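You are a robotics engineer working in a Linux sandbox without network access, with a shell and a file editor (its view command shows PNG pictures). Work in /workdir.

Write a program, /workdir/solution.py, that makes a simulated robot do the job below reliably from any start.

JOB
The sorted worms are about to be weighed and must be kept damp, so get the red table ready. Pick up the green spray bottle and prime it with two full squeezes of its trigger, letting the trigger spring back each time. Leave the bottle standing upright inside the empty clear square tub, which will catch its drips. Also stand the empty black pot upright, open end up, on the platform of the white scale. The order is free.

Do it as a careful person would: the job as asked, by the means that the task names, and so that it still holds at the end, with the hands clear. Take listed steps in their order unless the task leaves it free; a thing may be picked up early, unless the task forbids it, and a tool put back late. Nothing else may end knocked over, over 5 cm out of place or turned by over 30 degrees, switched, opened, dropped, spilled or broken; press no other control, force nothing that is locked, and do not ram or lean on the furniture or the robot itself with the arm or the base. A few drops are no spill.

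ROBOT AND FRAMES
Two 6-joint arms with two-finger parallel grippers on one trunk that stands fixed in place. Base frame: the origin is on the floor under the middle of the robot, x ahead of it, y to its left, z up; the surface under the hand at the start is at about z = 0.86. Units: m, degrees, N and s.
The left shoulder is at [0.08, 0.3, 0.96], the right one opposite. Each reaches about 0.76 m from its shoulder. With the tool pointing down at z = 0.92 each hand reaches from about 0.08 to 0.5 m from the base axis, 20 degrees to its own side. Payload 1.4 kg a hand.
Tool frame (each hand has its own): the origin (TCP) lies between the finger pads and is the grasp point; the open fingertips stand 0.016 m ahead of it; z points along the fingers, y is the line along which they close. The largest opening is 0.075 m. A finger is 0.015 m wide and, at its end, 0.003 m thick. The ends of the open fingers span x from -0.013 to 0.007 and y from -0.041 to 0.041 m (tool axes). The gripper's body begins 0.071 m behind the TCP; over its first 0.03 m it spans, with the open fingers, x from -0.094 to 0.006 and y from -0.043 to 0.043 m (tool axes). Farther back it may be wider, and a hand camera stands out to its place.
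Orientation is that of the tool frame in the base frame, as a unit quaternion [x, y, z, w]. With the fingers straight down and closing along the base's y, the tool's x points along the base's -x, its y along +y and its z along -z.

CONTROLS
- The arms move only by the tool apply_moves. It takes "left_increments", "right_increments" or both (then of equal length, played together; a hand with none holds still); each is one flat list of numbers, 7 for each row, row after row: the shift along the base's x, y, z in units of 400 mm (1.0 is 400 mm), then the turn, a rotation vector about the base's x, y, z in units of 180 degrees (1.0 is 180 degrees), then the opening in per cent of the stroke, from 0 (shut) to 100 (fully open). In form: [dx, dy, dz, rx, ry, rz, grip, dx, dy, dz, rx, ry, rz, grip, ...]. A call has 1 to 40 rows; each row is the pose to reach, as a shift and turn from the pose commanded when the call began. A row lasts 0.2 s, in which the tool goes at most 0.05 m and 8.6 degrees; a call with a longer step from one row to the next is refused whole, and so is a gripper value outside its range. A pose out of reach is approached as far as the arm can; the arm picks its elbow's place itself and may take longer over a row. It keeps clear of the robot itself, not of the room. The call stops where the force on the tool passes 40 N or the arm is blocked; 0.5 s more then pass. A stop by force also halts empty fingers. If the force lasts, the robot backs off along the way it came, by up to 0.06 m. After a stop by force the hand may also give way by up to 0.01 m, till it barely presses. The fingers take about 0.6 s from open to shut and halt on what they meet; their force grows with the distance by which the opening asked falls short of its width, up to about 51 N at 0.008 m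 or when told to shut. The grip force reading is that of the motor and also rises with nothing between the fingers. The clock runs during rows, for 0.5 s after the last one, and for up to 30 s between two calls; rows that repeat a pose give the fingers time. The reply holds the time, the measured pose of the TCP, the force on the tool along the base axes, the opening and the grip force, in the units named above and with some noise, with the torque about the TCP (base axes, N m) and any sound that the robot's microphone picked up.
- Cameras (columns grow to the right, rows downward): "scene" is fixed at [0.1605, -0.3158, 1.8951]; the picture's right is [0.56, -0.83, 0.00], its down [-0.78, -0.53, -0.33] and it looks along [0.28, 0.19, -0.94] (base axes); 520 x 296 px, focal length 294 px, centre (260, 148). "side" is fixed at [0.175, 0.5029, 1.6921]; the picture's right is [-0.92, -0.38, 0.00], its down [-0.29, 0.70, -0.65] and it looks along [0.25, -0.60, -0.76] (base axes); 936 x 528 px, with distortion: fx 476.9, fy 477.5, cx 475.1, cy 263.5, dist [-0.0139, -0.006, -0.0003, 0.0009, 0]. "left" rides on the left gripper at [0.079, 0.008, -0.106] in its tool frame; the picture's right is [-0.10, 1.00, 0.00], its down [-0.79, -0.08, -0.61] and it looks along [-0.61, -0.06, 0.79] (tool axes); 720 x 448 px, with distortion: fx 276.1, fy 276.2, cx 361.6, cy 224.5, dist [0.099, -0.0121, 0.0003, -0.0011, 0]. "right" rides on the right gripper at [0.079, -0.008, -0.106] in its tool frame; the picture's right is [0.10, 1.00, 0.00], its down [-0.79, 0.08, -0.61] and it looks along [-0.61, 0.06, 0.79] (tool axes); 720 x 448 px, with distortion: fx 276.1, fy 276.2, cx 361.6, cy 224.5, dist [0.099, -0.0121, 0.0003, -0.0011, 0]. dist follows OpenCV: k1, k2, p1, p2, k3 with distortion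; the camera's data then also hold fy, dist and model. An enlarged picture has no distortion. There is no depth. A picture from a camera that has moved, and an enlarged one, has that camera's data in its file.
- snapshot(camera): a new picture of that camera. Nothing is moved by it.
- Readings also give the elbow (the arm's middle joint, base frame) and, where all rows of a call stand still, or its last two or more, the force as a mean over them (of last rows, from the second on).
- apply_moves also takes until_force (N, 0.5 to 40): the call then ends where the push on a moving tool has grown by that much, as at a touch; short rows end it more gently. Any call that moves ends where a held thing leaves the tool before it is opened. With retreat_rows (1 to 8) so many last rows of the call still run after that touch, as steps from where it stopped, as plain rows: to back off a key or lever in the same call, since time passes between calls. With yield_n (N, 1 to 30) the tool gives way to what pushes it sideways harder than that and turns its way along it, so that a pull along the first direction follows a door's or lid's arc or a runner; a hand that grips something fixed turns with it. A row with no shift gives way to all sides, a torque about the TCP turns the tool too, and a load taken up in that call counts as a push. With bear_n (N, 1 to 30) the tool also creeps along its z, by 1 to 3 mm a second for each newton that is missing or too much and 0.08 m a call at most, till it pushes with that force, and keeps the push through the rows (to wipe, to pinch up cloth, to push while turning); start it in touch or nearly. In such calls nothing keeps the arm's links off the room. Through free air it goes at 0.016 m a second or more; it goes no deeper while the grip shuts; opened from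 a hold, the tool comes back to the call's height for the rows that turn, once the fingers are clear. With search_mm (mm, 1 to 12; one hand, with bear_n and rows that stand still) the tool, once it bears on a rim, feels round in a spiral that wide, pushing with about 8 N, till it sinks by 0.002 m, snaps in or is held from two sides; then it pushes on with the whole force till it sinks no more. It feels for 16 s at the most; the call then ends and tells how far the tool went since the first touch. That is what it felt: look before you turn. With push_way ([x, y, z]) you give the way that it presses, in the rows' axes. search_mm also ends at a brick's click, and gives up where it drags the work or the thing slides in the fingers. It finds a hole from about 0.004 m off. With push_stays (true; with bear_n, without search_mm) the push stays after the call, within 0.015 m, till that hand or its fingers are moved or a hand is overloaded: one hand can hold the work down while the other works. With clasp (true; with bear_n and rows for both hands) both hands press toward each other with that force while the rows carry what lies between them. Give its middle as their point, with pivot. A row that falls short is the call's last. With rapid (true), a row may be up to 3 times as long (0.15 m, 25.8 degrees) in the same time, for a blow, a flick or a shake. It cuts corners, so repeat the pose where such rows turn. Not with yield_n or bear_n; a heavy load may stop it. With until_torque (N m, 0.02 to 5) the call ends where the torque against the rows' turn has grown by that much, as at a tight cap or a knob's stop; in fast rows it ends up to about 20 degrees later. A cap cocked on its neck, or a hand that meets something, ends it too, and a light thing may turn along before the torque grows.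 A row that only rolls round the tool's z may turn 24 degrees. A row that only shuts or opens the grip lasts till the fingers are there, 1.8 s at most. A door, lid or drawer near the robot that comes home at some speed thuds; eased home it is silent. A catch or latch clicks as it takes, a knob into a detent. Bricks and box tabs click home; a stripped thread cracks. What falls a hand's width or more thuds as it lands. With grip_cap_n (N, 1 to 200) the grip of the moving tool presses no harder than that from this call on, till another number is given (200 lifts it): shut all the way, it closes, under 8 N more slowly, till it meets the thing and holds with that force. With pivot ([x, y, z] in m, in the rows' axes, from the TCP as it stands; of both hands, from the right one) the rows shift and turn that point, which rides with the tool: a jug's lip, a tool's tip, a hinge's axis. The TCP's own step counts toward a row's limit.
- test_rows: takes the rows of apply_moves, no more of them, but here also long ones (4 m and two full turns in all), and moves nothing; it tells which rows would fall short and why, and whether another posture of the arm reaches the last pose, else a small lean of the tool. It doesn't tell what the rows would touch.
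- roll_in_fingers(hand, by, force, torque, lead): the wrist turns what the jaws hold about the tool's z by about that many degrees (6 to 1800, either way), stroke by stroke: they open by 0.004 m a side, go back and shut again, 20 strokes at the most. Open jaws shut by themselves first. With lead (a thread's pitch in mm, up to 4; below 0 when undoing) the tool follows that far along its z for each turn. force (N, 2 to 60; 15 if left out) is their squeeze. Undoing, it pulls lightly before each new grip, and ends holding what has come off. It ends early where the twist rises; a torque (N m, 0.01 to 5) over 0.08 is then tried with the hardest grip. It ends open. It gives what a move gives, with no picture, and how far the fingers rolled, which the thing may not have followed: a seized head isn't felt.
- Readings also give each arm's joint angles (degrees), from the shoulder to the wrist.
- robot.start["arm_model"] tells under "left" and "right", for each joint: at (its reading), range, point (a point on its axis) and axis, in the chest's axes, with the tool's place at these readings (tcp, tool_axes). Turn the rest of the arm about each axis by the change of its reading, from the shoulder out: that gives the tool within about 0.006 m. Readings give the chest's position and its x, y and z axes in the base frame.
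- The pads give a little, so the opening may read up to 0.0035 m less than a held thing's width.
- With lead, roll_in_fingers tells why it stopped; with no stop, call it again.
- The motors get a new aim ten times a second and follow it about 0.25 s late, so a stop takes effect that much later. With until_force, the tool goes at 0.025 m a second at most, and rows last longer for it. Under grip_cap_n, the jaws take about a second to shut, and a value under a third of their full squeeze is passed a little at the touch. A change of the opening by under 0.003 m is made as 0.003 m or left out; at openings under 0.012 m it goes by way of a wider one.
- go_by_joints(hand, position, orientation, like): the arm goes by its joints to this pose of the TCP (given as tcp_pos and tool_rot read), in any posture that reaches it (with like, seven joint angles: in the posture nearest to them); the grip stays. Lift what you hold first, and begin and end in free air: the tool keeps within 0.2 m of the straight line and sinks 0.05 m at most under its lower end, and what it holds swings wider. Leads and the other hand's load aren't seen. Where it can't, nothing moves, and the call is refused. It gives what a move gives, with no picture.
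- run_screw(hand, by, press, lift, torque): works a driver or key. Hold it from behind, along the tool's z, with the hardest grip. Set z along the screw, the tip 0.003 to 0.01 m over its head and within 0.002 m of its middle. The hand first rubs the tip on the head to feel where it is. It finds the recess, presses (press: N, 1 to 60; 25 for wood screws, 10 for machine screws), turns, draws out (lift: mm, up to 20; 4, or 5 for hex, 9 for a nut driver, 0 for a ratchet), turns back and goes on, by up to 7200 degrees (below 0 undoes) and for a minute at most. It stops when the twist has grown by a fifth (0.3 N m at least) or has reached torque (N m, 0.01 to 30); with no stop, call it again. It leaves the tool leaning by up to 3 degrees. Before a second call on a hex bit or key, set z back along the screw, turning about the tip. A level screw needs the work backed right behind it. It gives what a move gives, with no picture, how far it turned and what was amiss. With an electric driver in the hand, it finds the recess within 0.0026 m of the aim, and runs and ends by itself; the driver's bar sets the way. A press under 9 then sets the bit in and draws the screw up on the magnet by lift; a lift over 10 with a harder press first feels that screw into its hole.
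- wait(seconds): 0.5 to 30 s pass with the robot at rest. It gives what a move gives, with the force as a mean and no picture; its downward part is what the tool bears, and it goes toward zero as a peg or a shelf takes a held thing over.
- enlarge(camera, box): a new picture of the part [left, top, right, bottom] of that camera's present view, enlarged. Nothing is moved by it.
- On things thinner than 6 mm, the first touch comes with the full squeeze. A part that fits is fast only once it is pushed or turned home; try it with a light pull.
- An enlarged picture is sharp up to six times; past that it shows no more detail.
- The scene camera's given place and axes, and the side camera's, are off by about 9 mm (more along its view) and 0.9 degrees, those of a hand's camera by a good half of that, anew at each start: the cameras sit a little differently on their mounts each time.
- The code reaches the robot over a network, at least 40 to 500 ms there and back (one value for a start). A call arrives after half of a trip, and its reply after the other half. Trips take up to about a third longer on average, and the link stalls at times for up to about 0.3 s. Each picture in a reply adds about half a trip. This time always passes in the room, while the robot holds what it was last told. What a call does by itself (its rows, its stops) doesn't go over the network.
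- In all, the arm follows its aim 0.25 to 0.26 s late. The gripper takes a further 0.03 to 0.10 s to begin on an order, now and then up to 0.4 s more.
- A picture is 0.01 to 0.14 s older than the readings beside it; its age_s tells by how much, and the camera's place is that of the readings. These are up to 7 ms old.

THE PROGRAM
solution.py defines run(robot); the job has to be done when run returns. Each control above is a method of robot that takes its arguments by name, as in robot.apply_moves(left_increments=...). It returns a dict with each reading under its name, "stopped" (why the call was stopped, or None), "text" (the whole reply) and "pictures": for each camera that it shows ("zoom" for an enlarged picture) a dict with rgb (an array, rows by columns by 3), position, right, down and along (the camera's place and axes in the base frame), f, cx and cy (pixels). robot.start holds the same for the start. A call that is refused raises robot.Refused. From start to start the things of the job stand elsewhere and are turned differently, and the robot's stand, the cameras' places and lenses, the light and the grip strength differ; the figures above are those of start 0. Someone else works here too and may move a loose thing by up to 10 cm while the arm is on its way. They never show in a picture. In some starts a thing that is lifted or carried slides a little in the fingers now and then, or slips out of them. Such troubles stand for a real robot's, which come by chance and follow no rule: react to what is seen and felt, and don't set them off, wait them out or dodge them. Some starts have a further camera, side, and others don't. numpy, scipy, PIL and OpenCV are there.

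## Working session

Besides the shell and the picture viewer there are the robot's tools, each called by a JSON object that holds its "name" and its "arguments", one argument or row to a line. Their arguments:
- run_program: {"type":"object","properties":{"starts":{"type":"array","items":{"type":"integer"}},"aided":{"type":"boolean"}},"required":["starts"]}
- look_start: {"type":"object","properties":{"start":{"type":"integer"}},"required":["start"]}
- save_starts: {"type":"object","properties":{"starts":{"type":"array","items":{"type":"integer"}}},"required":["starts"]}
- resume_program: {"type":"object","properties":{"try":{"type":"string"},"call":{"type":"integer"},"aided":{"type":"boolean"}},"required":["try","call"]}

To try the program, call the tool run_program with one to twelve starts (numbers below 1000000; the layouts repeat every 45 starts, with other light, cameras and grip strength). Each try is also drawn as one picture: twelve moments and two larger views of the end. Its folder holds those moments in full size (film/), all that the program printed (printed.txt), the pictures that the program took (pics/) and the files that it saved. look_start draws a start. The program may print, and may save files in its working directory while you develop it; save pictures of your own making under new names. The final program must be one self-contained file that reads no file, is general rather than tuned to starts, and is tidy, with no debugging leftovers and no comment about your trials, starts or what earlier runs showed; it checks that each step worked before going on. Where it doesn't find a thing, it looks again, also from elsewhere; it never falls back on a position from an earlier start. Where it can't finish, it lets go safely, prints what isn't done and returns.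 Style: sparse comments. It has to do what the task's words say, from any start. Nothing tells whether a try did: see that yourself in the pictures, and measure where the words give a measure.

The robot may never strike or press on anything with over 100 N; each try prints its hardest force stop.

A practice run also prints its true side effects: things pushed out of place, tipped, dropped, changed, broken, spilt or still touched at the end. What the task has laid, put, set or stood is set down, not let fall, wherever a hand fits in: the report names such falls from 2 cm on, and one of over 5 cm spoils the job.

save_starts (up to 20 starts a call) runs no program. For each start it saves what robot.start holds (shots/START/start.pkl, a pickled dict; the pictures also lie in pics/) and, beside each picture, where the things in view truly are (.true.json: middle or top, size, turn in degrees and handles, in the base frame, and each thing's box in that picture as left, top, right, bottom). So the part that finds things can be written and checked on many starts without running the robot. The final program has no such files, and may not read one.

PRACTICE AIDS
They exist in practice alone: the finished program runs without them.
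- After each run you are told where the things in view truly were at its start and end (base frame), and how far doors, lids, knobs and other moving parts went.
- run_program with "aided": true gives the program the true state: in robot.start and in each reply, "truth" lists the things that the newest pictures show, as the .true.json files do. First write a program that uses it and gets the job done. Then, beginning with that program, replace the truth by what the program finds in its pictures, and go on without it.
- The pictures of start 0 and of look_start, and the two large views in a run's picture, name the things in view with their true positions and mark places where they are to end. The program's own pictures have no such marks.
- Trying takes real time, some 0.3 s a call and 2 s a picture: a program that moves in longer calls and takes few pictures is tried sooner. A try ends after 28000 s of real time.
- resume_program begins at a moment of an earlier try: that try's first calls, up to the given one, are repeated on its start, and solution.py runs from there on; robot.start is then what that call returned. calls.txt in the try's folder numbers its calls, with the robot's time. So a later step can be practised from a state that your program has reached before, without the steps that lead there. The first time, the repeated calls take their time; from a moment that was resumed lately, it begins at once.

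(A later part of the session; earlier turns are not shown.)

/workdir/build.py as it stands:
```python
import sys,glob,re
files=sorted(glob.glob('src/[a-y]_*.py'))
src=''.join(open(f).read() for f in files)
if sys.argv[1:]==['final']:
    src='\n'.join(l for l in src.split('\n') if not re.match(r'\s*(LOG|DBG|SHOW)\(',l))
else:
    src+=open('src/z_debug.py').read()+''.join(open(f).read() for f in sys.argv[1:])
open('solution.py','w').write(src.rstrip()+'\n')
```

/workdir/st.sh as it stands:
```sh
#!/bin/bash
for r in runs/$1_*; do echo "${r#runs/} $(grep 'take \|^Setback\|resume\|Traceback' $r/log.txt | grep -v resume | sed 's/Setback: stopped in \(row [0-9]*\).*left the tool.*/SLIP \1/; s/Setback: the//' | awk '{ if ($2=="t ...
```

```bash
cd /workdir && python3 build.py
```

```text
(no output)
```

{"name": "run_program", "arguments": {
  "starts": [128,134,139,140,141,142,143,144,145,146,147,148],
  "aided": false
}}

```text
start 128: the program ran to its end; ended at 326 s after 188 calls; force stops 0; side effects: none; picture: runs/047_start128/film.png
truly, at the start (base frame, m): water mister middle [0.641, -0.161, 0.972], turned 26.0 degrees; water mister trigger middle [0.614, -0.174, 1.04], turned to -0.0 degrees (shut 0.0, open 20.0); weigh tub top [0.415, -0.244, 0.864], turned 72.0 degrees; black pot middle [0.386, 0.223, 0.936], turned 179.0 degrees; scale platform top [0.647, 0.074, 0.889], turned 103.0 degrees; clear weighing tub middle [0.415, -0.244, 0.899], turned 72.0 degrees
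truly, at the end (base frame, m): water mister middle [0.425, -0.24, 0.976], turned -138.0 degrees; water mister trigger middle [0.448, -0.22, 1.044], turned to -0.0 degrees (shut 0.0, open 20.0); weigh tub top [0.416, -0.244, 0.864], turned 72.0 degrees; black pot middle [0.66, 0.072, 0.966], turned 137.0 degrees; scale platform top [0.647, 0.074, 0.889], turned 103.0 degrees
truly, parts that move: water mister trigger turns from 0 (shut) to 20 (open) degrees: -0 at the start, -0 to 20 on the way, -0 at the end; scale power key slides from 0 (shut) to 2 (open) mm: -0 at the start, -0 to -0 on the way, -0 at the end; tare key slides from 0 (shut) to 2 (open) mm: -0 at the start, -0 to -0 on the way, -0 at the end; small lamp turns from -30 (shut) to 30 (open) degrees: 0 at the start, 0 to 0 on the way, 0 at the end
The job is done.

start 134: the program ran to its end; ended at 427 s after 214 calls; force stops 0; side effects: none; picture: runs/047_start134/film.png
truly, at the start (base frame, m): water mister middle [0.671, -0.084, 0.972], turned 109.0 degrees; water mister trigger middle [0.681, -0.113, 1.04], turned to -0.0 degrees (shut 0.0, open 20.0); weigh tub top [0.481, -0.261, 0.864], turned 132.0 degrees; black pot middle [0.451, 0.362, 0.936], turned 146.0 degrees; scale platform top [0.772, 0.118, 0.889], turned 155.0 degrees; clear weighing tub middle [0.481, -0.261, 0.899], turned 132.0 degrees; tare key middle [0.737, 0.236, 0.882], slid to -0.0 (shut 0.0, open 0.002); scale middle [0.782, 0.139, 0.875], turned 155.0 degrees
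truly, at the end (base frame, m): water mister middle [0.486, -0.247, 0.976], turned -135.0 degrees; water mister trigger middle [0.508, -0.225, 1.044], turned to -0.0 degrees (shut 0.0, open 20.0); black pot middle [0.749, 0.134, 0.966], turned 172.0 degrees; scale platform top [0.772, 0.118, 0.889], turned 155.0 degrees
truly, parts that move: water mister trigger turns from 0 (shut) to 20 (open) degrees: -0 at the start, -0 to 20 on the way, -0 at the end; tare key slides from 0 (shut) to 2 (open) mm: -0 at the start, -0 to -0 on the way, -0 at the end; scale power key slides from 0 (shut) to 2 (open) mm: -0 at the start, -0 to -0 on the way, -0 at the end; small lamp turns from -30 (shut) to 30 (open) degrees: 0 at the start, 0 to 0 on the way, 0 at the end; small lamp knob turns from 0 (shut) to 90 (open) degrees: 90 at the start, 90 to 90 on the way, 90 at the end
The job is done.

start 139: the program ran to its end; ended at 274 s after 179 calls; force stops 0; side effects: none; picture: runs/047_start139/film.png
truly, at the start (base frame, m): water mister middle [0.624, -0.137, 0.972], turned 107.0 degrees; water mister trigger middle [0.633, -0.167, 1.04], turned to -0.0 degrees (shut 0.0, open 20.0); weigh tub top [0.571, -0.307, 0.864], turned 86.0 degrees; black pot middle [0.458, 0.278, 0.936], turned -85.0 degrees; scale platform top [0.698, 0.123, 0.889], turned -1.0 degrees; clear weighing tub middle [0.571, -0.307, 0.899], turned 86.0 degrees; scale power key middle [0.615, 0.033, 0.882], slid to -0.0 (shut 0.0, open 0.002); scale middle [0.698, 0.1, 0.875], turned -1.0 degrees
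truly, at the end (base frame, m): water mister middle [0.583, -0.311, 0.976], turned -130.0 degrees; water mister trigger middle [0.602, -0.288, 1.044], turned to -0.0 degrees (shut 0.0, open 20.0); weigh tub top [0.571, -0.307, 0.864], turned 86.0 degrees; black pot middle [0.713, 0.122, 0.966], turned -140.0 degrees
truly, parts that move: water mister trigger turns from 0 (shut) to 20 (open) degrees: -0 at the start, -0 to 20 on the way, -0 at the end; scale power key slides from 0 (shut) to 2 (open) mm: -0 at the start, -0 to -0 on the way, -0 at the end; tare key slides from 0 (shut) to 2 (open) mm: -0 at the start, -0 to -0 on the way, -0 at the end; small lamp turns from -30 (shut) to 30 (open) degrees: 0 at the start, 0 to 0 on the way, 0 at the end; small lamp knob turns from 0 (shut) to 90 (open) degrees: 90 at the start, 90 to 90 on the way, 90 at the end; big lamp turns from -30 (shut) to 30 (open) degrees: -0 at the start, -0 to -0 on the way, -0 at the end
The job is done.

start 140: the program ran to its end; ended at 322 s after 192 calls; force stops 0; side effects: none; picture: runs/047_start140/film.png
truly, at the start (base frame, m): water mister middle [0.626, -0.136, 0.972], turned 75.0 degrees; water mister trigger middle [0.618, -0.166, 1.04], turned to -0.0 degrees (shut 0.0, open 20.0); weigh tub top [0.391, -0.211, 0.864], turned 142.0 degrees; black pot middle [0.42, 0.158, 0.936], turned 76.0 degrees; scale platform top [0.641, 0.07, 0.889], turned 150.0 degrees; clear weighing tub middle [0.391, -0.211, 0.899], turned 142.0 degrees; scale middle [0.653, 0.091, 0.875], turned 150.0 degrees; scale power key middle [0.757, 0.11, 0.882], slid to -0.0 (shut 0.0, open 0.002)
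truly, at the end (base frame, m): water mister middle [0.393, -0.221, 0.976], turned -140.0 degrees; water mister trigger middle [0.416, -0.202, 1.044], turned to -0.0 degrees (shut 0.0, open 20.0); weigh tub top [0.392, -0.211, 0.864], turned 142.0 degrees; black pot middle [0.643, 0.076, 0.966], turned 50.0 degrees
truly, parts that move: water mister trigger turns from 0 (shut) to 20 (open) degrees: -0 at the start, -0 to 20 on the way, -0 at the end; scale power key slides from 0 (shut) to 2 (open) mm: -0 at the start, -0 to -0 on the way, -0 at the end; big lamp turns from -30 (shut) to 30 (open) degrees: -0 at the start, -0 to -0 on the way, -0 at the end; tare key slides from 0 (shut) to 2 (open) mm: -0 at the start, -0 to -0 on the way, -0 at the end; small lamp turns from -30 (shut) to 30 (open) degrees: 0 at the start, 0 to 0 on the way, 0 at the end; small lamp knob turns from 0 (shut) to 90 (open) degrees: 90 at the start, 90 to 90 on the way, 90 at the end
The job is done.

start 141: the program ran to its end; ended at 580 s after 378 calls; force stops 2, the hardest at 40 N; side effects: none; picture: runs/047_start141/film.png
truly, at the start (base frame, m): water mister middle [0.653, -0.07, 0.972], turned -39.0 degrees; water mister trigger middle [0.63, -0.05, 1.04], turned to -0.0 degrees (shut 0.0, open 20.0); weigh tub top [0.512, -0.291, 0.864], turned 109.0 degrees; black pot middle [0.443, 0.186, 0.936], turned 96.0 degrees; scale platform top [0.778, 0.149, 0.889], turned -99.0 degrees; clear weighing tub middle [0.512, -0.291, 0.899], turned 109.0 degrees; scale power key middle [0.699, 0.243, 0.882], slid to -0.0 (shut 0.0, open 0.002); tare key middle [0.674, 0.083, 0.882], slid to -0.0 (shut 0.0, open 0.002)
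truly, at the end (base frame, m): water mister middle [0.522, -0.29, 0.976], turned -138.0 degrees; water mister trigger middle [0.544, -0.269, 1.044], turned to -0.0 degrees (shut 0.0, open 20.0); black pot middle [0.774, 0.138, 0.966], turned -42.0 degrees
truly, parts that move: water mister trigger turns from 0 (shut) to 20 (open) degrees: -0 at the start, -0 to 20 on the way, -0 at the end; scale power key slides from 0 (shut) to 2 (open) mm: -0 at the start, -0 to -0 on the way, -0 at the end; tare key slides from 0 (shut) to 2 (open) mm: -0 at the start, -0 to -0 on the way, -0 at the end; small lamp turns from -30 (shut) to 30 (open) degrees: 0 at the start, 0 to 0 on the way, 0 at the end
The job is done.

start 142: the program ran to its end; ended at 309 s after 186 calls; force stops 0; side effects: none; picture: runs/047_start142/film.png
truly, at the start (base frame, m): water mister middle [0.571, -0.08, 0.972], turned 127.0 degrees; water mister trigger middle [0.589, -0.104, 1.04], turned to -0.0 degrees (shut 0.0, open 20.0); black pot middle [0.429, 0.246, 0.936], turned 49.0 degrees; scale platform top [0.628, 0.213, 0.889], turned 79.0 degrees; clear weighing tub middle [0.374, -0.199, 0.899], turned -12.0 degrees; scale middle [0.651, 0.209, 0.875], turned 79.0 degrees; tare key middle [0.734, 0.276, 0.882], slid to -0.0 (shut 0.0, open 0.002); scale power key middle [0.704, 0.117, 0.882], slid to -0.0 (shut 0.0, open 0.002)
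truly, at the end (base frame, m): water mister middle [0.382, -0.207, 0.976], turned -138.0 degrees; water mister trigger middle [0.405, -0.186, 1.044], turned to -0.0 degrees (shut 0.0, open 20.0); weigh tub top [0.374, -0.198, 0.864], turned -12.0 degrees; black pot middle [0.642, 0.213, 0.966], turned 41.0 degrees
truly, parts that move: water mister trigger turns from 0 (shut) to 20 (open) degrees: -0 at the start, -0 to 20 on the way, -0 at the end; tare key slides from 0 (shut) to 2 (open) mm: -0 at the start, -0 to -0 on the way, -0 at the end; scale power key slides from 0 (shut) to 2 (open) mm: -0 at the start, -0 to -0 on the way, -0 at the end; small lamp turns from -30 (shut) to 30 (open) degrees: 0 at the start, 0 to 0 on the way, 0 at the end; big lamp turns from -30 (shut) to 30 (open) degrees: -0 at the start, -0 to -0 on the way, -0 at the end; small lamp knob turns from 0 (shut) to 90 (open) degrees: 90 at the start, 90 to 90 on the way, 90 at the end; big lamp knob turns from 0 (shut) to 90 (open) degrees: 90 at the start, 90 to 90 on the way, 90 at the end
The job is done.

start 143: the program ran to its end; ended at 322 s after 194 calls; force stops 0; side effects: none; picture: runs/047_start143/film.png
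truly, at the start (base frame, m): water mister middle [0.816, -0.102, 0.972], turned 152.0 degrees; water mister trigger middle [0.843, -0.116, 1.04], turned to -0.0 degrees (shut 0.0, open 20.0); weigh tub top [0.555, -0.378, 0.864], turned 115.0 degrees; black pot middle [0.583, 0.282, 0.936], turned -131.0 degrees; scale platform top [0.553, -0.055, 0.889], turned -123.0 degrees; tare key middle [0.432, -0.072, 0.882], slid to -0.0 (shut 0.0, open 0.002); clear weighing tub middle [0.555, -0.378, 0.899], turned 115.0 degrees; scale power key middle [0.521, 0.064, 0.882], slid to -0.0 (shut 0.0, open 0.002); scale middle [0.533, -0.042, 0.875], turned -123.0 degrees
truly, at the end (base frame, m): water mister middle [0.576, -0.373, 0.976], turned -150.0 degrees; water mister trigger middle [0.602, -0.357, 1.044], turned to -0.0 degrees (shut 0.0, open 20.0); weigh tub top [0.556, -0.378, 0.864], turned 115.0 degrees; black pot middle [0.559, -0.063, 0.966], turned 168.0 degrees
truly, parts that move: water mister trigger turns from 0 (shut) to 20 (open) degrees: -0 at the start, -0 to 20 on the way, -0 at the end; tare key slides from 0 (shut) to 2 (open) mm: -0 at the start, -0 to -0 on the way, -0 at the end; scale power key slides from 0 (shut) to 2 (open) mm: -0 at the start, -0 to -0 on the way, -0 at the end; small lamp turns from -30 (shut) to 30 (open) degrees: 0 at the start, 0 to 0 on the way, 0 at the end; small lamp knob turns from 0 (shut) to 90 (open) degrees: 90 at the start, 90 to 90 on the way, 90 at the end
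The job is done.

start 144: the program ran to its end; ended at 371 s after 187 calls; force stops 0; side effects: none; picture: runs/047_start144/film.png
truly, at the start (base frame, m): water mister middle [0.7, 0.139, 0.972], turned -170.0 degrees; water mister trigger middle [0.731, 0.144, 1.04], turned to -0.0 degrees (shut 0.0, open 20.0); weigh tub top [0.377, -0.141, 0.864], turned 36.0 degrees; black pot middle [0.391, 0.546, 0.936], turned 175.0 degrees; scale platform top [0.621, 0.366, 0.889], turned 170.0 degrees; clear weighing tub middle [0.377, -0.141, 0.899], turned 36.0 degrees; tare key middle [0.557, 0.471, 0.882], slid to -0.0 (shut 0.0, open 0.002); scale middle [0.625, 0.389, 0.875], turned 170.0 degrees; scale power key middle [0.717, 0.443, 0.882], slid to -0.0 (shut 0.0, open 0.002)
truly, at the end (base frame, m): water mister middle [0.385, -0.127, 0.976], turned -115.0 degrees; water mister trigger middle [0.398, -0.099, 1.044], turned to -0.0 degrees (shut 0.0, open 20.0); black pot middle [0.621, 0.371, 0.966], turned 136.0 degrees
truly, parts that move: water mister trigger turns from 0 (shut) to 20 (open) degrees: -0 at the start, -0 to 20 on the way, -0 at the end; tare key slides from 0 (shut) to 2 (open) mm: -0 at the start, -0 to -0 on the way, -0 at the end; scale power key slides from 0 (shut) to 2 (open) mm: -0 at the start, -0 to -0 on the way, -0 at the end; small lamp turns from -30 (shut) to 30 (open) degrees: 0 at the start, 0 to 0 on the way, 0 at the end; small lamp knob turns from 0 (shut) to 90 (open) degrees: 90 at the start, 90 to 90 on the way, 90 at the end
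The job is done.

start 145: the program ran to its end; ended at 235 s after 160 calls; force stops 0; side effects: none; picture: runs/047_start145/film.png
truly, at the start (base frame, m): water mister middle [0.641, -0.054, 0.972], turned -101.0 degrees; water mister trigger middle [0.647, -0.024, 1.04], turned to -0.0 degrees (shut 0.0, open 20.0); weigh tub top [0.497, -0.251, 0.864], turned -66.0 degrees; black pot middle [0.491, 0.338, 0.936], turned 159.0 degrees; scale platform top [0.466, 0.079, 0.889], turned -126.0 degrees; clear weighing tub middle [0.497, -0.251, 0.899], turned -66.0 degrees; scale middle [0.447, 0.093, 0.875], turned -126.0 degrees
truly, at the end (base frame, m): water mister middle [0.51, -0.274, 0.976], turned 150.0 degrees; water mister trigger middle [0.536, -0.289, 1.044], turned to -0.0 degrees (shut 0.0, open 20.0); weigh tub top [0.497, -0.251, 0.864], turned -66.0 degrees; black pot middle [0.47, 0.079, 0.966], turned 141.0 degrees; scale platform top [0.466, 0.079, 0.889], turned -126.0 degrees
truly, parts that move: water mister trigger turns from 0 (shut) to 20 (open) degrees: -0 at the start, -0 to 20 on the way, -0 at the end; tare key slides from 0 (shut) to 2 (open) mm: -0 at the start, -0 to -0 on the way, -0 at the end; scale power key slides from 0 (shut) to 2 (open) mm: -0 at the start, -0 to -0 on the way, -0 at the end; small lamp turns from -30 (shut) to 30 (open) degrees: 0 at the start, 0 to 0 on the way, 0 at the end; small lamp knob turns from 0 (shut) to 90 (open) degrees: 90 at the start, 90 to 90 on the way, 90 at the end; big lamp turns from -30 (shut) to 30 (open) degrees: -0 at the start, -0 to -0 on the way, -0 at the end
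The job is done.

start 146: the program ran to its end; ended at 281 s after 176 calls; force stops 0; side effects: none; picture: runs/047_start146/film.png
truly, at the start (base frame, m): water mister middle [0.563, -0.086, 0.972], turned 87.0 degrees; water mister trigger middle [0.561, -0.117, 1.04], turned to -0.0 degrees (shut 0.0, open 20.0); weigh tub top [0.46, -0.277, 0.864], turned -27.0 degrees; black pot middle [0.518, 0.409, 0.936], turned -170.0 degrees; scale platform top [0.595, 0.142, 0.889], turned 1.0 degrees; clear weighing tub middle [0.46, -0.277, 0.899], turned -27.0 degrees; scale power key middle [0.515, 0.049, 0.882], slid to -0.0 (shut 0.0, open 0.002); scale middle [0.595, 0.119, 0.875], turned 1.0 degrees
truly, at the end (base frame, m): water mister middle [0.472, -0.264, 0.976], turned -139.0 degrees; water mister trigger middle [0.495, -0.244, 1.044], turned to -0.0 degrees (shut 0.0, open 20.0); black pot middle [0.599, 0.139, 0.966], turned 154.0 degrees; scale platform top [0.595, 0.142, 0.889], turned 1.0 degrees
truly, parts that move: water mister trigger turns from 0 (shut) to 20 (open) degrees: -0 at the start, -0 to 20 on the way, -0 at the end; scale power key slides from 0 (shut) to 2 (open) mm: -0 at the start, -0 to -0 on the way, -0 at the end; tare key slides from 0 (shut) to 2 (open) mm: -0 at the start, -0 to -0 on the way, -0 at the end; small lamp turns from -30 (shut) to 30 (open) degrees: 0 at the start, 0 to 0 on the way, 0 at the end; small lamp knob turns from 0 (shut) to 90 (open) degrees: 90 at the start, 90 to 90 on the way, 90 at the end
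The job is done.

start 147: the program ran to its end; ended at 225 s after 150 calls; force stops 0; side effects: none; picture: runs/047_start147/film.png
truly, at the start (base frame, m): water mister middle [0.74, -0.225, 0.972], turned 173.0 degrees; water mister trigger middle [0.771, -0.229, 1.04], turned to -0.0 degrees (shut 0.0, open 20.0); weigh tub top [0.455, -0.407, 0.864], turned -31.0 degrees; black pot middle [0.449, 0.197, 0.936], turned -10.0 degrees; scale platform top [0.671, 0.046, 0.889], turned 67.0 degrees; clear weighing tub middle [0.455, -0.407, 0.899], turned -31.0 degrees; scale power key middle [0.724, -0.065, 0.882], slid to -0.0 (shut 0.0, open 0.002); scale middle [0.693, 0.036, 0.875], turned 67.0 degrees
truly, at the end (base frame, m): water mister middle [0.46, -0.393, 0.976], turned -150.0 degrees; water mister trigger middle [0.487, -0.378, 1.044], turned to -0.0 degrees (shut 0.0, open 20.0); weigh tub top [0.456, -0.407, 0.864], turned -31.0 degrees; black pot middle [0.682, 0.047, 0.966], turned -39.0 degrees; scale platform top [0.671, 0.046, 0.889], turned 67.0 degrees
truly, parts that move: water mister trigger turns from 0 (shut) to 20 (open) degrees: -0 at the start, -0 to 20 on the way, -0 at the end; scale power key slides from 0 (shut) to 2 (open) mm: -0 at the start, -0 to -0 on the way, -0 at the end; tare key slides from 0 (shut) to 2 (open) mm: -0 at the start, -0 to -0 on the way, -0 at the end; small lamp turns from -30 (shut) to 30 (open) degrees: 0 at the start, 0 to 0 on the way, 0 at the end
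The job is done.

start 148: the program ran to its end; ended at 358 s after 234 calls; force stops 0; side effects: none; picture: runs/047_start148/film.png
truly, at the start (base frame, m): water mister middle [0.674, -0.111, 0.972], turned 20.0 degrees; water mister trigger middle [0.645, -0.121, 1.04], turned to -0.0 degrees (shut 0.0, open 20.0); weigh tub top [0.476, -0.274, 0.864], turned 80.0 degrees; black pot middle [0.589, 0.328, 0.936], turned 27.0 degrees; scale platform top [0.537, 0.112, 0.889], turned 8.0 degrees; clear weighing tub middle [0.476, -0.274, 0.899], turned 80.0 degrees; scale middle [0.541, 0.089, 0.875], turned 8.0 degrees; scale power key middle [0.47, 0.01, 0.882], slid to -0.0 (shut 0.0, open 0.002); tare key middle [0.63, 0.032, 0.882], slid to -0.0 (shut 0.0, open 0.002)
truly, at the end (base frame, m): water mister middle [0.484, -0.289, 0.976], turned -141.0 degrees; water mister trigger middle [0.507, -0.269, 1.044], turned to -0.0 degrees (shut 0.0, open 20.0); weigh tub top [0.477, -0.274, 0.864], turned 80.0 degrees; black pot middle [0.543, 0.111, 0.966], turned -3.0 degrees; scale platform top [0.537, 0.112, 0.889], turned 8.0 degrees
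truly, parts that move: water mister trigger turns from 0 (shut) to 20 (open) degrees: -0 at the start, -0 to 20 on the way, -0 at the end; scale power key slides from 0 (shut) to 2 (open) mm: -0 at the start, -0 to -0 on the way, -0 at the end; tare key slides from 0 (shut) to 2 (open) mm: -0 at the start, -0 to -0 on the way, -0 at the end; small lamp turns from -30 (shut) to 30 (open) degrees: 0 at the start, 0 to 0 on the way, 0 at the end
The job is done.
```

```bash
cd /workdir && ./st.sh 047; grep -h ' low ' runs/047_*/log.txt | awk '{printf "%s ",$3*1000}'; echo; grep -v 'stops so far\|#\|parked\|align' runs/047_start141/log.txt | cut -c1-210 | sed -n 1,140p
```

```text
047_start128 rb14,a110 rb20,a0 lp14,a0  | The job is done.
047_start134 lb14,a10 rb20,a0 lp14,a0 [ left camera does not see the pot where it was] lp14,a0  | The job is done.
047_start139 rb14,a70 rb20,a0 lp14,a0  | The job is done.
047_start140 rb14,a80 rb20,a0 lp14,a0  | The job is done.
047_start141 lb20,a-180 rb20,a0 lp14,a0 [Setback: stopped in row 2 (left hand): the force on the tool] lp14,a0 [Setback: stopped in row 2 (left hand): the force on the tool] [Setback: no grasp of the pot is in reach] [Setback: no grasp of the pot is in reach] lp14,a15 [SLIP row 6] lp14,a0  | The job is done.
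047_start142 lb20,a0 rb20,a0 lp14,a0  | The job is done.
047_start143 rb14,a50 rb20,a0 lp14,a0  | The job is done.
047_start144 lb20,a0 rb20,a0 lp14,a30  | The job is done.
047_start145 rb20,a0 [  OUT OF REACH ["left hand out of reach, approached as far a] lp14,a0  | The job is done.
047_start146 lb20,a0 rb20,a0 lp14,a0  | The job is done.
047_start147 rb20,a0 lp14,a0  | The job is done.
047_start148 rb14,a120 rb14,a10 rb20,a0 lp14,a0  | The job is done.
0.8599 4.421 1.448 2.402 2.427 10.31 8.88 5.928 2.395 4.006 2.79 9.678 4.812 4.638 4.914 4.01 1.128 3.252 0.5493 2.428 3.65 2.463 2.773 1.962 
21s calibrate left 0.9144 [ 2.2  2.4 -4.8]
29s calibrate right 0.9163 [-1.4  1.7 -5.1]
29s observe {bottle:(0.665,-0.064,0.860 y142 t0) pot:(0.446,0.198,0.860 y-4 t0) scale:(0.759,0.163,0.864 y-98 t0) tub:(0.517,-0.284,0.860 y19 t0)} {bottle:2 pot:2 scale:2 tub:2}
59s observe {bottle:(0.659,-0.081,0.860 y143 t0) pot:(0.438,0.180,0.860 y-4 t0) scale:(0.752,0.147,0.862 y-98 t0) tub:(0.512,-0.301,0.860 y19 t0)} {}
59s take bottle left z0.205 a-180 p5
78s grasp error [-0.  -0.2 -4.5] [-0.   0.5  0.3]
81s grasp error [-1.   0.6 -1.1] [ 0.5  0.4 -0.5]
84s shut 0.0237
84s load 0.0237 [ 0.  -0.6 -0.2] [0.3 0.4 0. ]
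84s steady scene scale [0.94, 0.48, 0.48]
84s steady scene tub [0.92, 0.42, 0.38]
84s steady side scale [0.96, 0.55, 0.49]
84s steady side tub [0.96, 0.42]
84s observe {bottle:(0.645,-0.079,0.860 y141 t1) pot:(0.426,0.183,0.860 y-4 t0) scale:(0.739,0.149,0.863 y-98 t0) tub:(0.498,-0.298,0.860 y19 t0)} {scale:2 tub:2}
99s load 0.0237 [ 0.2 -0.3  0.1] [-0.4  0.4  0.1]
103s lower -6 [-1.2 -1.5 -8.3] [ 0.5  0.8 -0. ]
105s lower -14 [-2.  -0.9 -8.9] [ 0.   0.3 -0.4]
106s lower -22 [-3.6 -0.9 -9.3] [-0.4 -0.2 -0.7]
108s lower -30 [ -4.8  -0.2 -10.3] [-0.8 -0.8 -1.1]
111s let go [-1.4 -0.2  1.2]
122s observe {bottle:(0.517,-0.075,0.860 y86 t0) pot:(0.425,0.183,0.860 y-7 t0) scale:(0.739,0.150,0.863 y-98 t0) tub:(0.498,-0.298,0.860 y19 t0)} {bottle:2 pot:2 scale:2 tub:2}
135s observe {bottle:(0.536,-0.071,0.860 y83 t0) pot:(0.443,0.185,0.860 y-7 t0) scale:(0.757,0.154,0.862 y-98 t0) tub:(0.519,-0.295,0.860 y19 t0)} {}
135s take bottle right z0.205 a0 p15
148s grasp error [ 0.1 -0.5  0.1] [ 0.5 -0.1  0.1]
151s shut 0.0237
151s load 0.0237 [-0.  -0.2 -0.6] [-1.3 -0.5  0.4]
151s steady scene scale [0.95, 0.5, 0.42]
151s steady scene tub [0.55, 0.33]
151s steady side scale [0.84, 0.39, 0.38]
151s steady side tub [0.95, 0.41, 0.37]
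151s observe {bottle:(0.534,-0.078,0.859 y86 t1) pot:(0.443,0.182,0.860 y-7 t0) scale:(0.756,0.150,0.862 y-98 t0) tub:(0.517,-0.298,0.860 y19 t0)} {scale:2 tub:2}
158s load 0.0237 [ 0.1 -0.6  0.3] [ 1.1  0.7 -0.6]
162s load 0.0237 [0. 0. 0.] [ 0.  -0.1  0. ]
181s grasp error [-0.2  1.6 -0.5] [ 0.2 -0.5 -0.8]
  TEXT heard: click
183s squeezed 0.0491 True
192s grasp error [0.5 1.8 3.1] [ 0.9 -0.5  0.4]
194s grasp error [ 0.4 -0.2  2.2] [-0.  -0.3  0.1]
  TEXT heard: click
197s squeezed 0.046 True
199s let go [ 0.1  1.6 -2. ]
210s load 0.0237 [-0.2 -0.  -0. ] [0.8 0.  0. ]
210s steady scene tub [0.48]
210s steady side tub [0.96, 0.41, 0.41]
210s observe {bottle:(0.539,-0.077,0.900 y69 t1) pot:(0.442,0.183,0.860 y-7 t0) scale:(0.756,0.152,0.862 y-98 t0) tub:(0.517,-0.297,0.860 y19 t0)} {tub:2}
218s load 0.0237 [0.3 0.1 0.2] [ 0.1 -0.2  0.1]
224s load 0.0237 [ 0.8 -0.  -3.2] [ 0.3 -0.1 -0.1]
224s low 0.002395
231s lower -6 [-2.1  0.3 -2.6] [-0.  -0.3 -0.1]
232s lower -14 [-1.9  1.2 -2.7] [ 0.1 -0.6  0.1]
234s lower -22 [-1.8  2.8 -3.7] [ 0.6 -1.7  0.7]
237s let go [-0.9  0.8  0.4]
245s observe {bottle:(0.519,-0.301,0.864 y42 t0) pot:(0.442,0.183,0.860 y-4 t0) scale:(0.756,0.152,0.862 y-98 t0) tub:(0.517,-0.296,0.860 y19 t0)} {bottle:2 pot:2 scale:2 tub:2}
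259s observe {bottle:(0.518,-0.311,0.864 y42 t0) pot:(0.443,0.174,0.860 y-3 t0) scale:(0.755,0.142,0.862 y-98 t0) tub:(0.515,-0.306,0.860 y19 t0)} {}
259s take pot left z0.146 a0 p16
273s grasp error [-1.9  2.   0.9] [0.3 1.8 1.6]
275s shut 0.0101
275s load 0.0101 [ 0.6  2.2 -0.2] [-2.7  2.5 -1.5]
279s load 0.0078 [3.2 1.9 3.2] [ -8.9 -16.3  -7.5]
279s steady scene scale [0.95, 0.54, 0.43]
279s steady side scale [0.92, 0.43, 0.39]
279s observe {bottle:(0.536,-0.298,0.864 y42 t0) pot:(0.489,0.149,0.890 y-10 t17) scale:(0.772,0.156,0.862 y-98 t0) tub:(0.533,-0.293,0.860 y19 t0)} {scale:2}
288s load 0.0078 [0.4 2.7 1.7] [-1.8 -0.6 -0.5]
288s steady scene scale [0.78, 0.44, 0.44]
288s steady side scale [0.91, 0.58, 0.43]
288s observe {bottle:(0.556,-0.301,0.864 y42 t0) pot:(0.794,0.146,0.936 y-46 t10) scale:(0.793,0.152,0.862 y-98 t0) tub:(0.553,-0.296,0.860 y19 t0)} {scale:2}
  STOPPED stopped in row 2 (left hand): the force on the tool passed its limit at 40 N (the readings are from after the stop); the commanded pose is now the measured one
  TEXT stopped in row 2 (left hand): the force on the tool passed its limit at 40 N (the readings are from after the stop); the commanded pose is now the measured one
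297s resume right [ 1.2  0.7 -0.9]
297s resume left [ 2.3 -0.4  3.3]
Setback: stopped in row 2 (left hand): the force on the tool passed its limit at 40 N (the readings are from after the stop); the commanded pose is now the measured one
309s lower -6 [ 8.1 -1.4 16. ] [-0.9 -4.  -0.1]
312s let go [0.5 0.2 0.8]
320s observe {bottle:(0.556,-0.301,0.864 y42 t0) pot:(0.603,0.147,0.860 y3 t0) scale:(0.793,0.152,0.862 y-99 t0) tub:(0.553,-0.296,0.860 y19 t0)} {bottle:2 pot:2 scale:2 tub:2}
333s observe {bottle:(0.519,-0.307,0.864 y42 t0) pot:(0.565,0.141,0.860 y1 t0) scale:(0.756,0.146,0.862 y-99 t0) tub:(0.516,-0.302,0.860 y19 t0)} {}
333s take pot left z0.146 a0 p16
347s grasp error [-1.7  4.1 -0.5] [0.6 2.4 0.3]
354s grasp error [-0.4 -0.8  0.5] [ 0.5  1.1 -1. ]
356s shut 0.0073
356s load 0.0073 [ 0.5  4.4 -0.9] [-1.7  0.9 -1.4]
360s load 0.0061 [2.2 2.9 5.7] [-12.4 -15.2  -3.7]
360s steady scene scale [0.97, 0.56, 0.5]
360s steady side scale [0.9, 0.44, 0.4]
360s observe {bottle:(0.535,-0.295,0.864 y42 t0) pot:(0.610,0.108,0.888 y-4 t19) scale:(0.772,0.158,0.862 y-99 t0) tub:(0.533,-0.290,0.860 y19 t0)} {scale:2}
368s load 0.0061 [-0.2  1.6  0.4] [-1.   0.5 -0. ]
368s steady scene scale [0.92, 0.44, 0.36]
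368s steady side scale [0.91, 0.49, 0.45]
368s observe {bottle:(0.552,-0.309,0.864 y42 t0) pot:(0.791,0.153,0.934 y-45 t9) scale:(0.789,0.144,0.862 y-99 t0) tub:(0.550,-0.304,0.860 y19 t0)} {scale:2}
  STOPPED stopped in row 2 (left hand): the force on the tool passed its limit at 40 N (the readings are from after the stop); the commanded pose is now the measured one
  TEXT stopped in row 2 (left hand): the force on the tool passed its limit at 40 N (the readings are from after the stop); the commanded pose is now the measured one
379s resume right [0.3 0.4 0.7]
379s resume left [-0.7  0.   3.6]
Setback: stopped in row 2 (left hand): the force on the tool passed its limit at 40 N (the readings are from after the stop); the commanded pose is now the measured one
391s lower -6 [ 5.9 -1.3 12.5] [-0.9 -3.2  0.1]
394s let go [0.4 0.5 0.6]
402s observe {bottle:(0.552,-0.309,0.864 y42 t0) pot:(0.591,0.181,0.860 y-4 t0) scale:(0.789,0.144,0.862 y-99 t0) tub:(0.550,-0.304,0.860 y19 t0)} {bottle:2 pot:2 scale:2 tub:2}
415s observe {bottle:(0.610,-0.280,0.864 y42 t0) pot:(0.648,0.209,0.860 y6 t0) scale:(0.847,0.172,0.862 y-99 t0) tub:(0.608,-0.276,0.860 y19 t0)} {}
Setback: no grasp of the pot is in reach
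423s observe {bottle:(0.610,-0.280,0.864 y42 t0) pot:(0.649,0.210,0.860 y-4 t0) scale:(0.847,0.172,0.862 y-98 t0) tub:(0.608,-0.276,0.860 y19 t0)} {bottle:2 pot:2 scale:2 tub:2}
436s observe {bottle:(0.610,-0.280,0.864 y42 t0) pot:(0.559,0.234,0.860 y11 t0) scale:(0.847,0.172,0.862 y-98 t0) tub:(0.608,-0.276,0.860 y19 t0)} {}
Setback: no grasp of the pot is in reach
447s observe {bottle:(0.611,-0.280,0.864 y42 t0) pot:(0.648,0.261,0.860 y-2 t0) scale:(0.847,0.172,0.862 y-99 t0) tub:(0.608,-0.276,0.860 y19 t0)} {bottle:2 pot:2 scale:2 tub:2}
459s observe {bottle:(0.522,-0.306,0.864 y42 t0) pot:(0.561,0.235,0.860 y6 t0) scale:(0.760,0.146,0.863 y-99 t0) tub:(0.519,-0.301,0.861 y19 t0)} {}
459s take pot left z0.146 a15 p16
475s grasp error [-3.   0.7 -0.8] [-0.3  2.7  1.8]
478s shut 0.009
478s load 0.009 [-3.2  1.9 -5.7] [-6.6 -5.9  9.8]
  STOPPED stopped in row 6 (left hand): the held thing left the tool; the commanded pose is now the measured one
  TEXT stopped in row 6 (left hand): the held thing left the tool; the commanded pose is now the measured one
482s resume right [ 0.1  0.1 -0.1]
482s resume left [ 0.1  0.2 -0.1]
Setback: stopped in row 6 (left hand): the held thing left the tool; the commanded pose is now the measured one
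485s let go [ 0.  -0.1  0. ]
493s observe {bottle:(0.522,-0.306,0.864 y42 t0) pot:(0.578,0.229,0.860 y-3 t0) scale:(0.760,0.146,0.863 y-99 t0) tub:(0.519,-0.301,0.860 y19 t0)} {bottle:2 pot:2 scale:2 tub:2}
493s fallen [np.float64(0.44935368425936545)] [np.float64(0.5975103195752413), np.float64(0.682423033819063)]
507s observe {bottle:(0.519,-0.304,0.864 y42 t0) pot:(0.576,0.228,0.860 y-5 t0) scale:(0.758,0.147,0.864 y-99 t0) tub:(0.516,-0.300,0.861 y19 t0)} {}
507s take pot left z0.146 a0 p16
522s grasp error [-2.   6.  -0.8] [0.8 2.1 0.7]
527s grasp error [ 0.6 -0.8  1.2] [0.5 0.4 0. ]
530s shut 0.0082
530s load 0.0082 [ -3.3   2.7 -10.4] [-6.  -1.4  9.3]
533s load 0.0078 [-0.7  0.4 -0.9] [-3.  -0.  -1.3]
533s steady scene scale [0.97, 0.42, 0.35]
533s steady side scale [0.92]
533s observe {bottle:(0.492,-0.321,0.864 y42 t0) pot:(0.566,0.203,0.872 y4 t9) scale:(0.728,0.132,0.862 y-99 t0) tub:(0.489,-0.316,0.860 y19 t0)} {scale:2}
542s load 0.0078 [-0.3 -0.2  0.8] [-0.2 -0.4 -1.3]
542s steady scene scale [0.78, 0.46, 0.4]
542s steady side scale [0.91, 0.47, 0.43]
542s observe {bottle:(0.490,-0.306,0.864 y42 t0) pot:(0.750,0.123,0.942 y-31 t6) scale:(0.727,0.146,0.862 y-99 t0) tub:(0.487,-0.301,0.860 y19 t0)} {scale:2}
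549s load 0.0076 [-0.4  0.4 -0.1] [-0.3  0.1 -0.4]
549s low 0.004006
554s lower -6 [-1.1  1.4 -8.8] [-0.   0.9  0. ]
555s lower -14 [-0.7  1.4 -9.3] [-0.2 -0.   0.1]
557s lower -22 [  1.3   1.2 -10.1] [-0.4 -1.   0.1]
558s lower -30 [  2.    1.  -10.7] [-0.6 -2.2  0. ]
562s let go [-0.8  0.7  0.5]
571s observe {bottle:(0.490,-0.306,0.862 y42 t0) pot:(0.747,0.135,0.889 y1 t0) scale:(0.727,0.147,0.862 y-98 t0) tub:(0.487,-0.301,0.860 y19 t0)} {bottle:2 pot:2 scale:2 tub:2}
The job is done.
```

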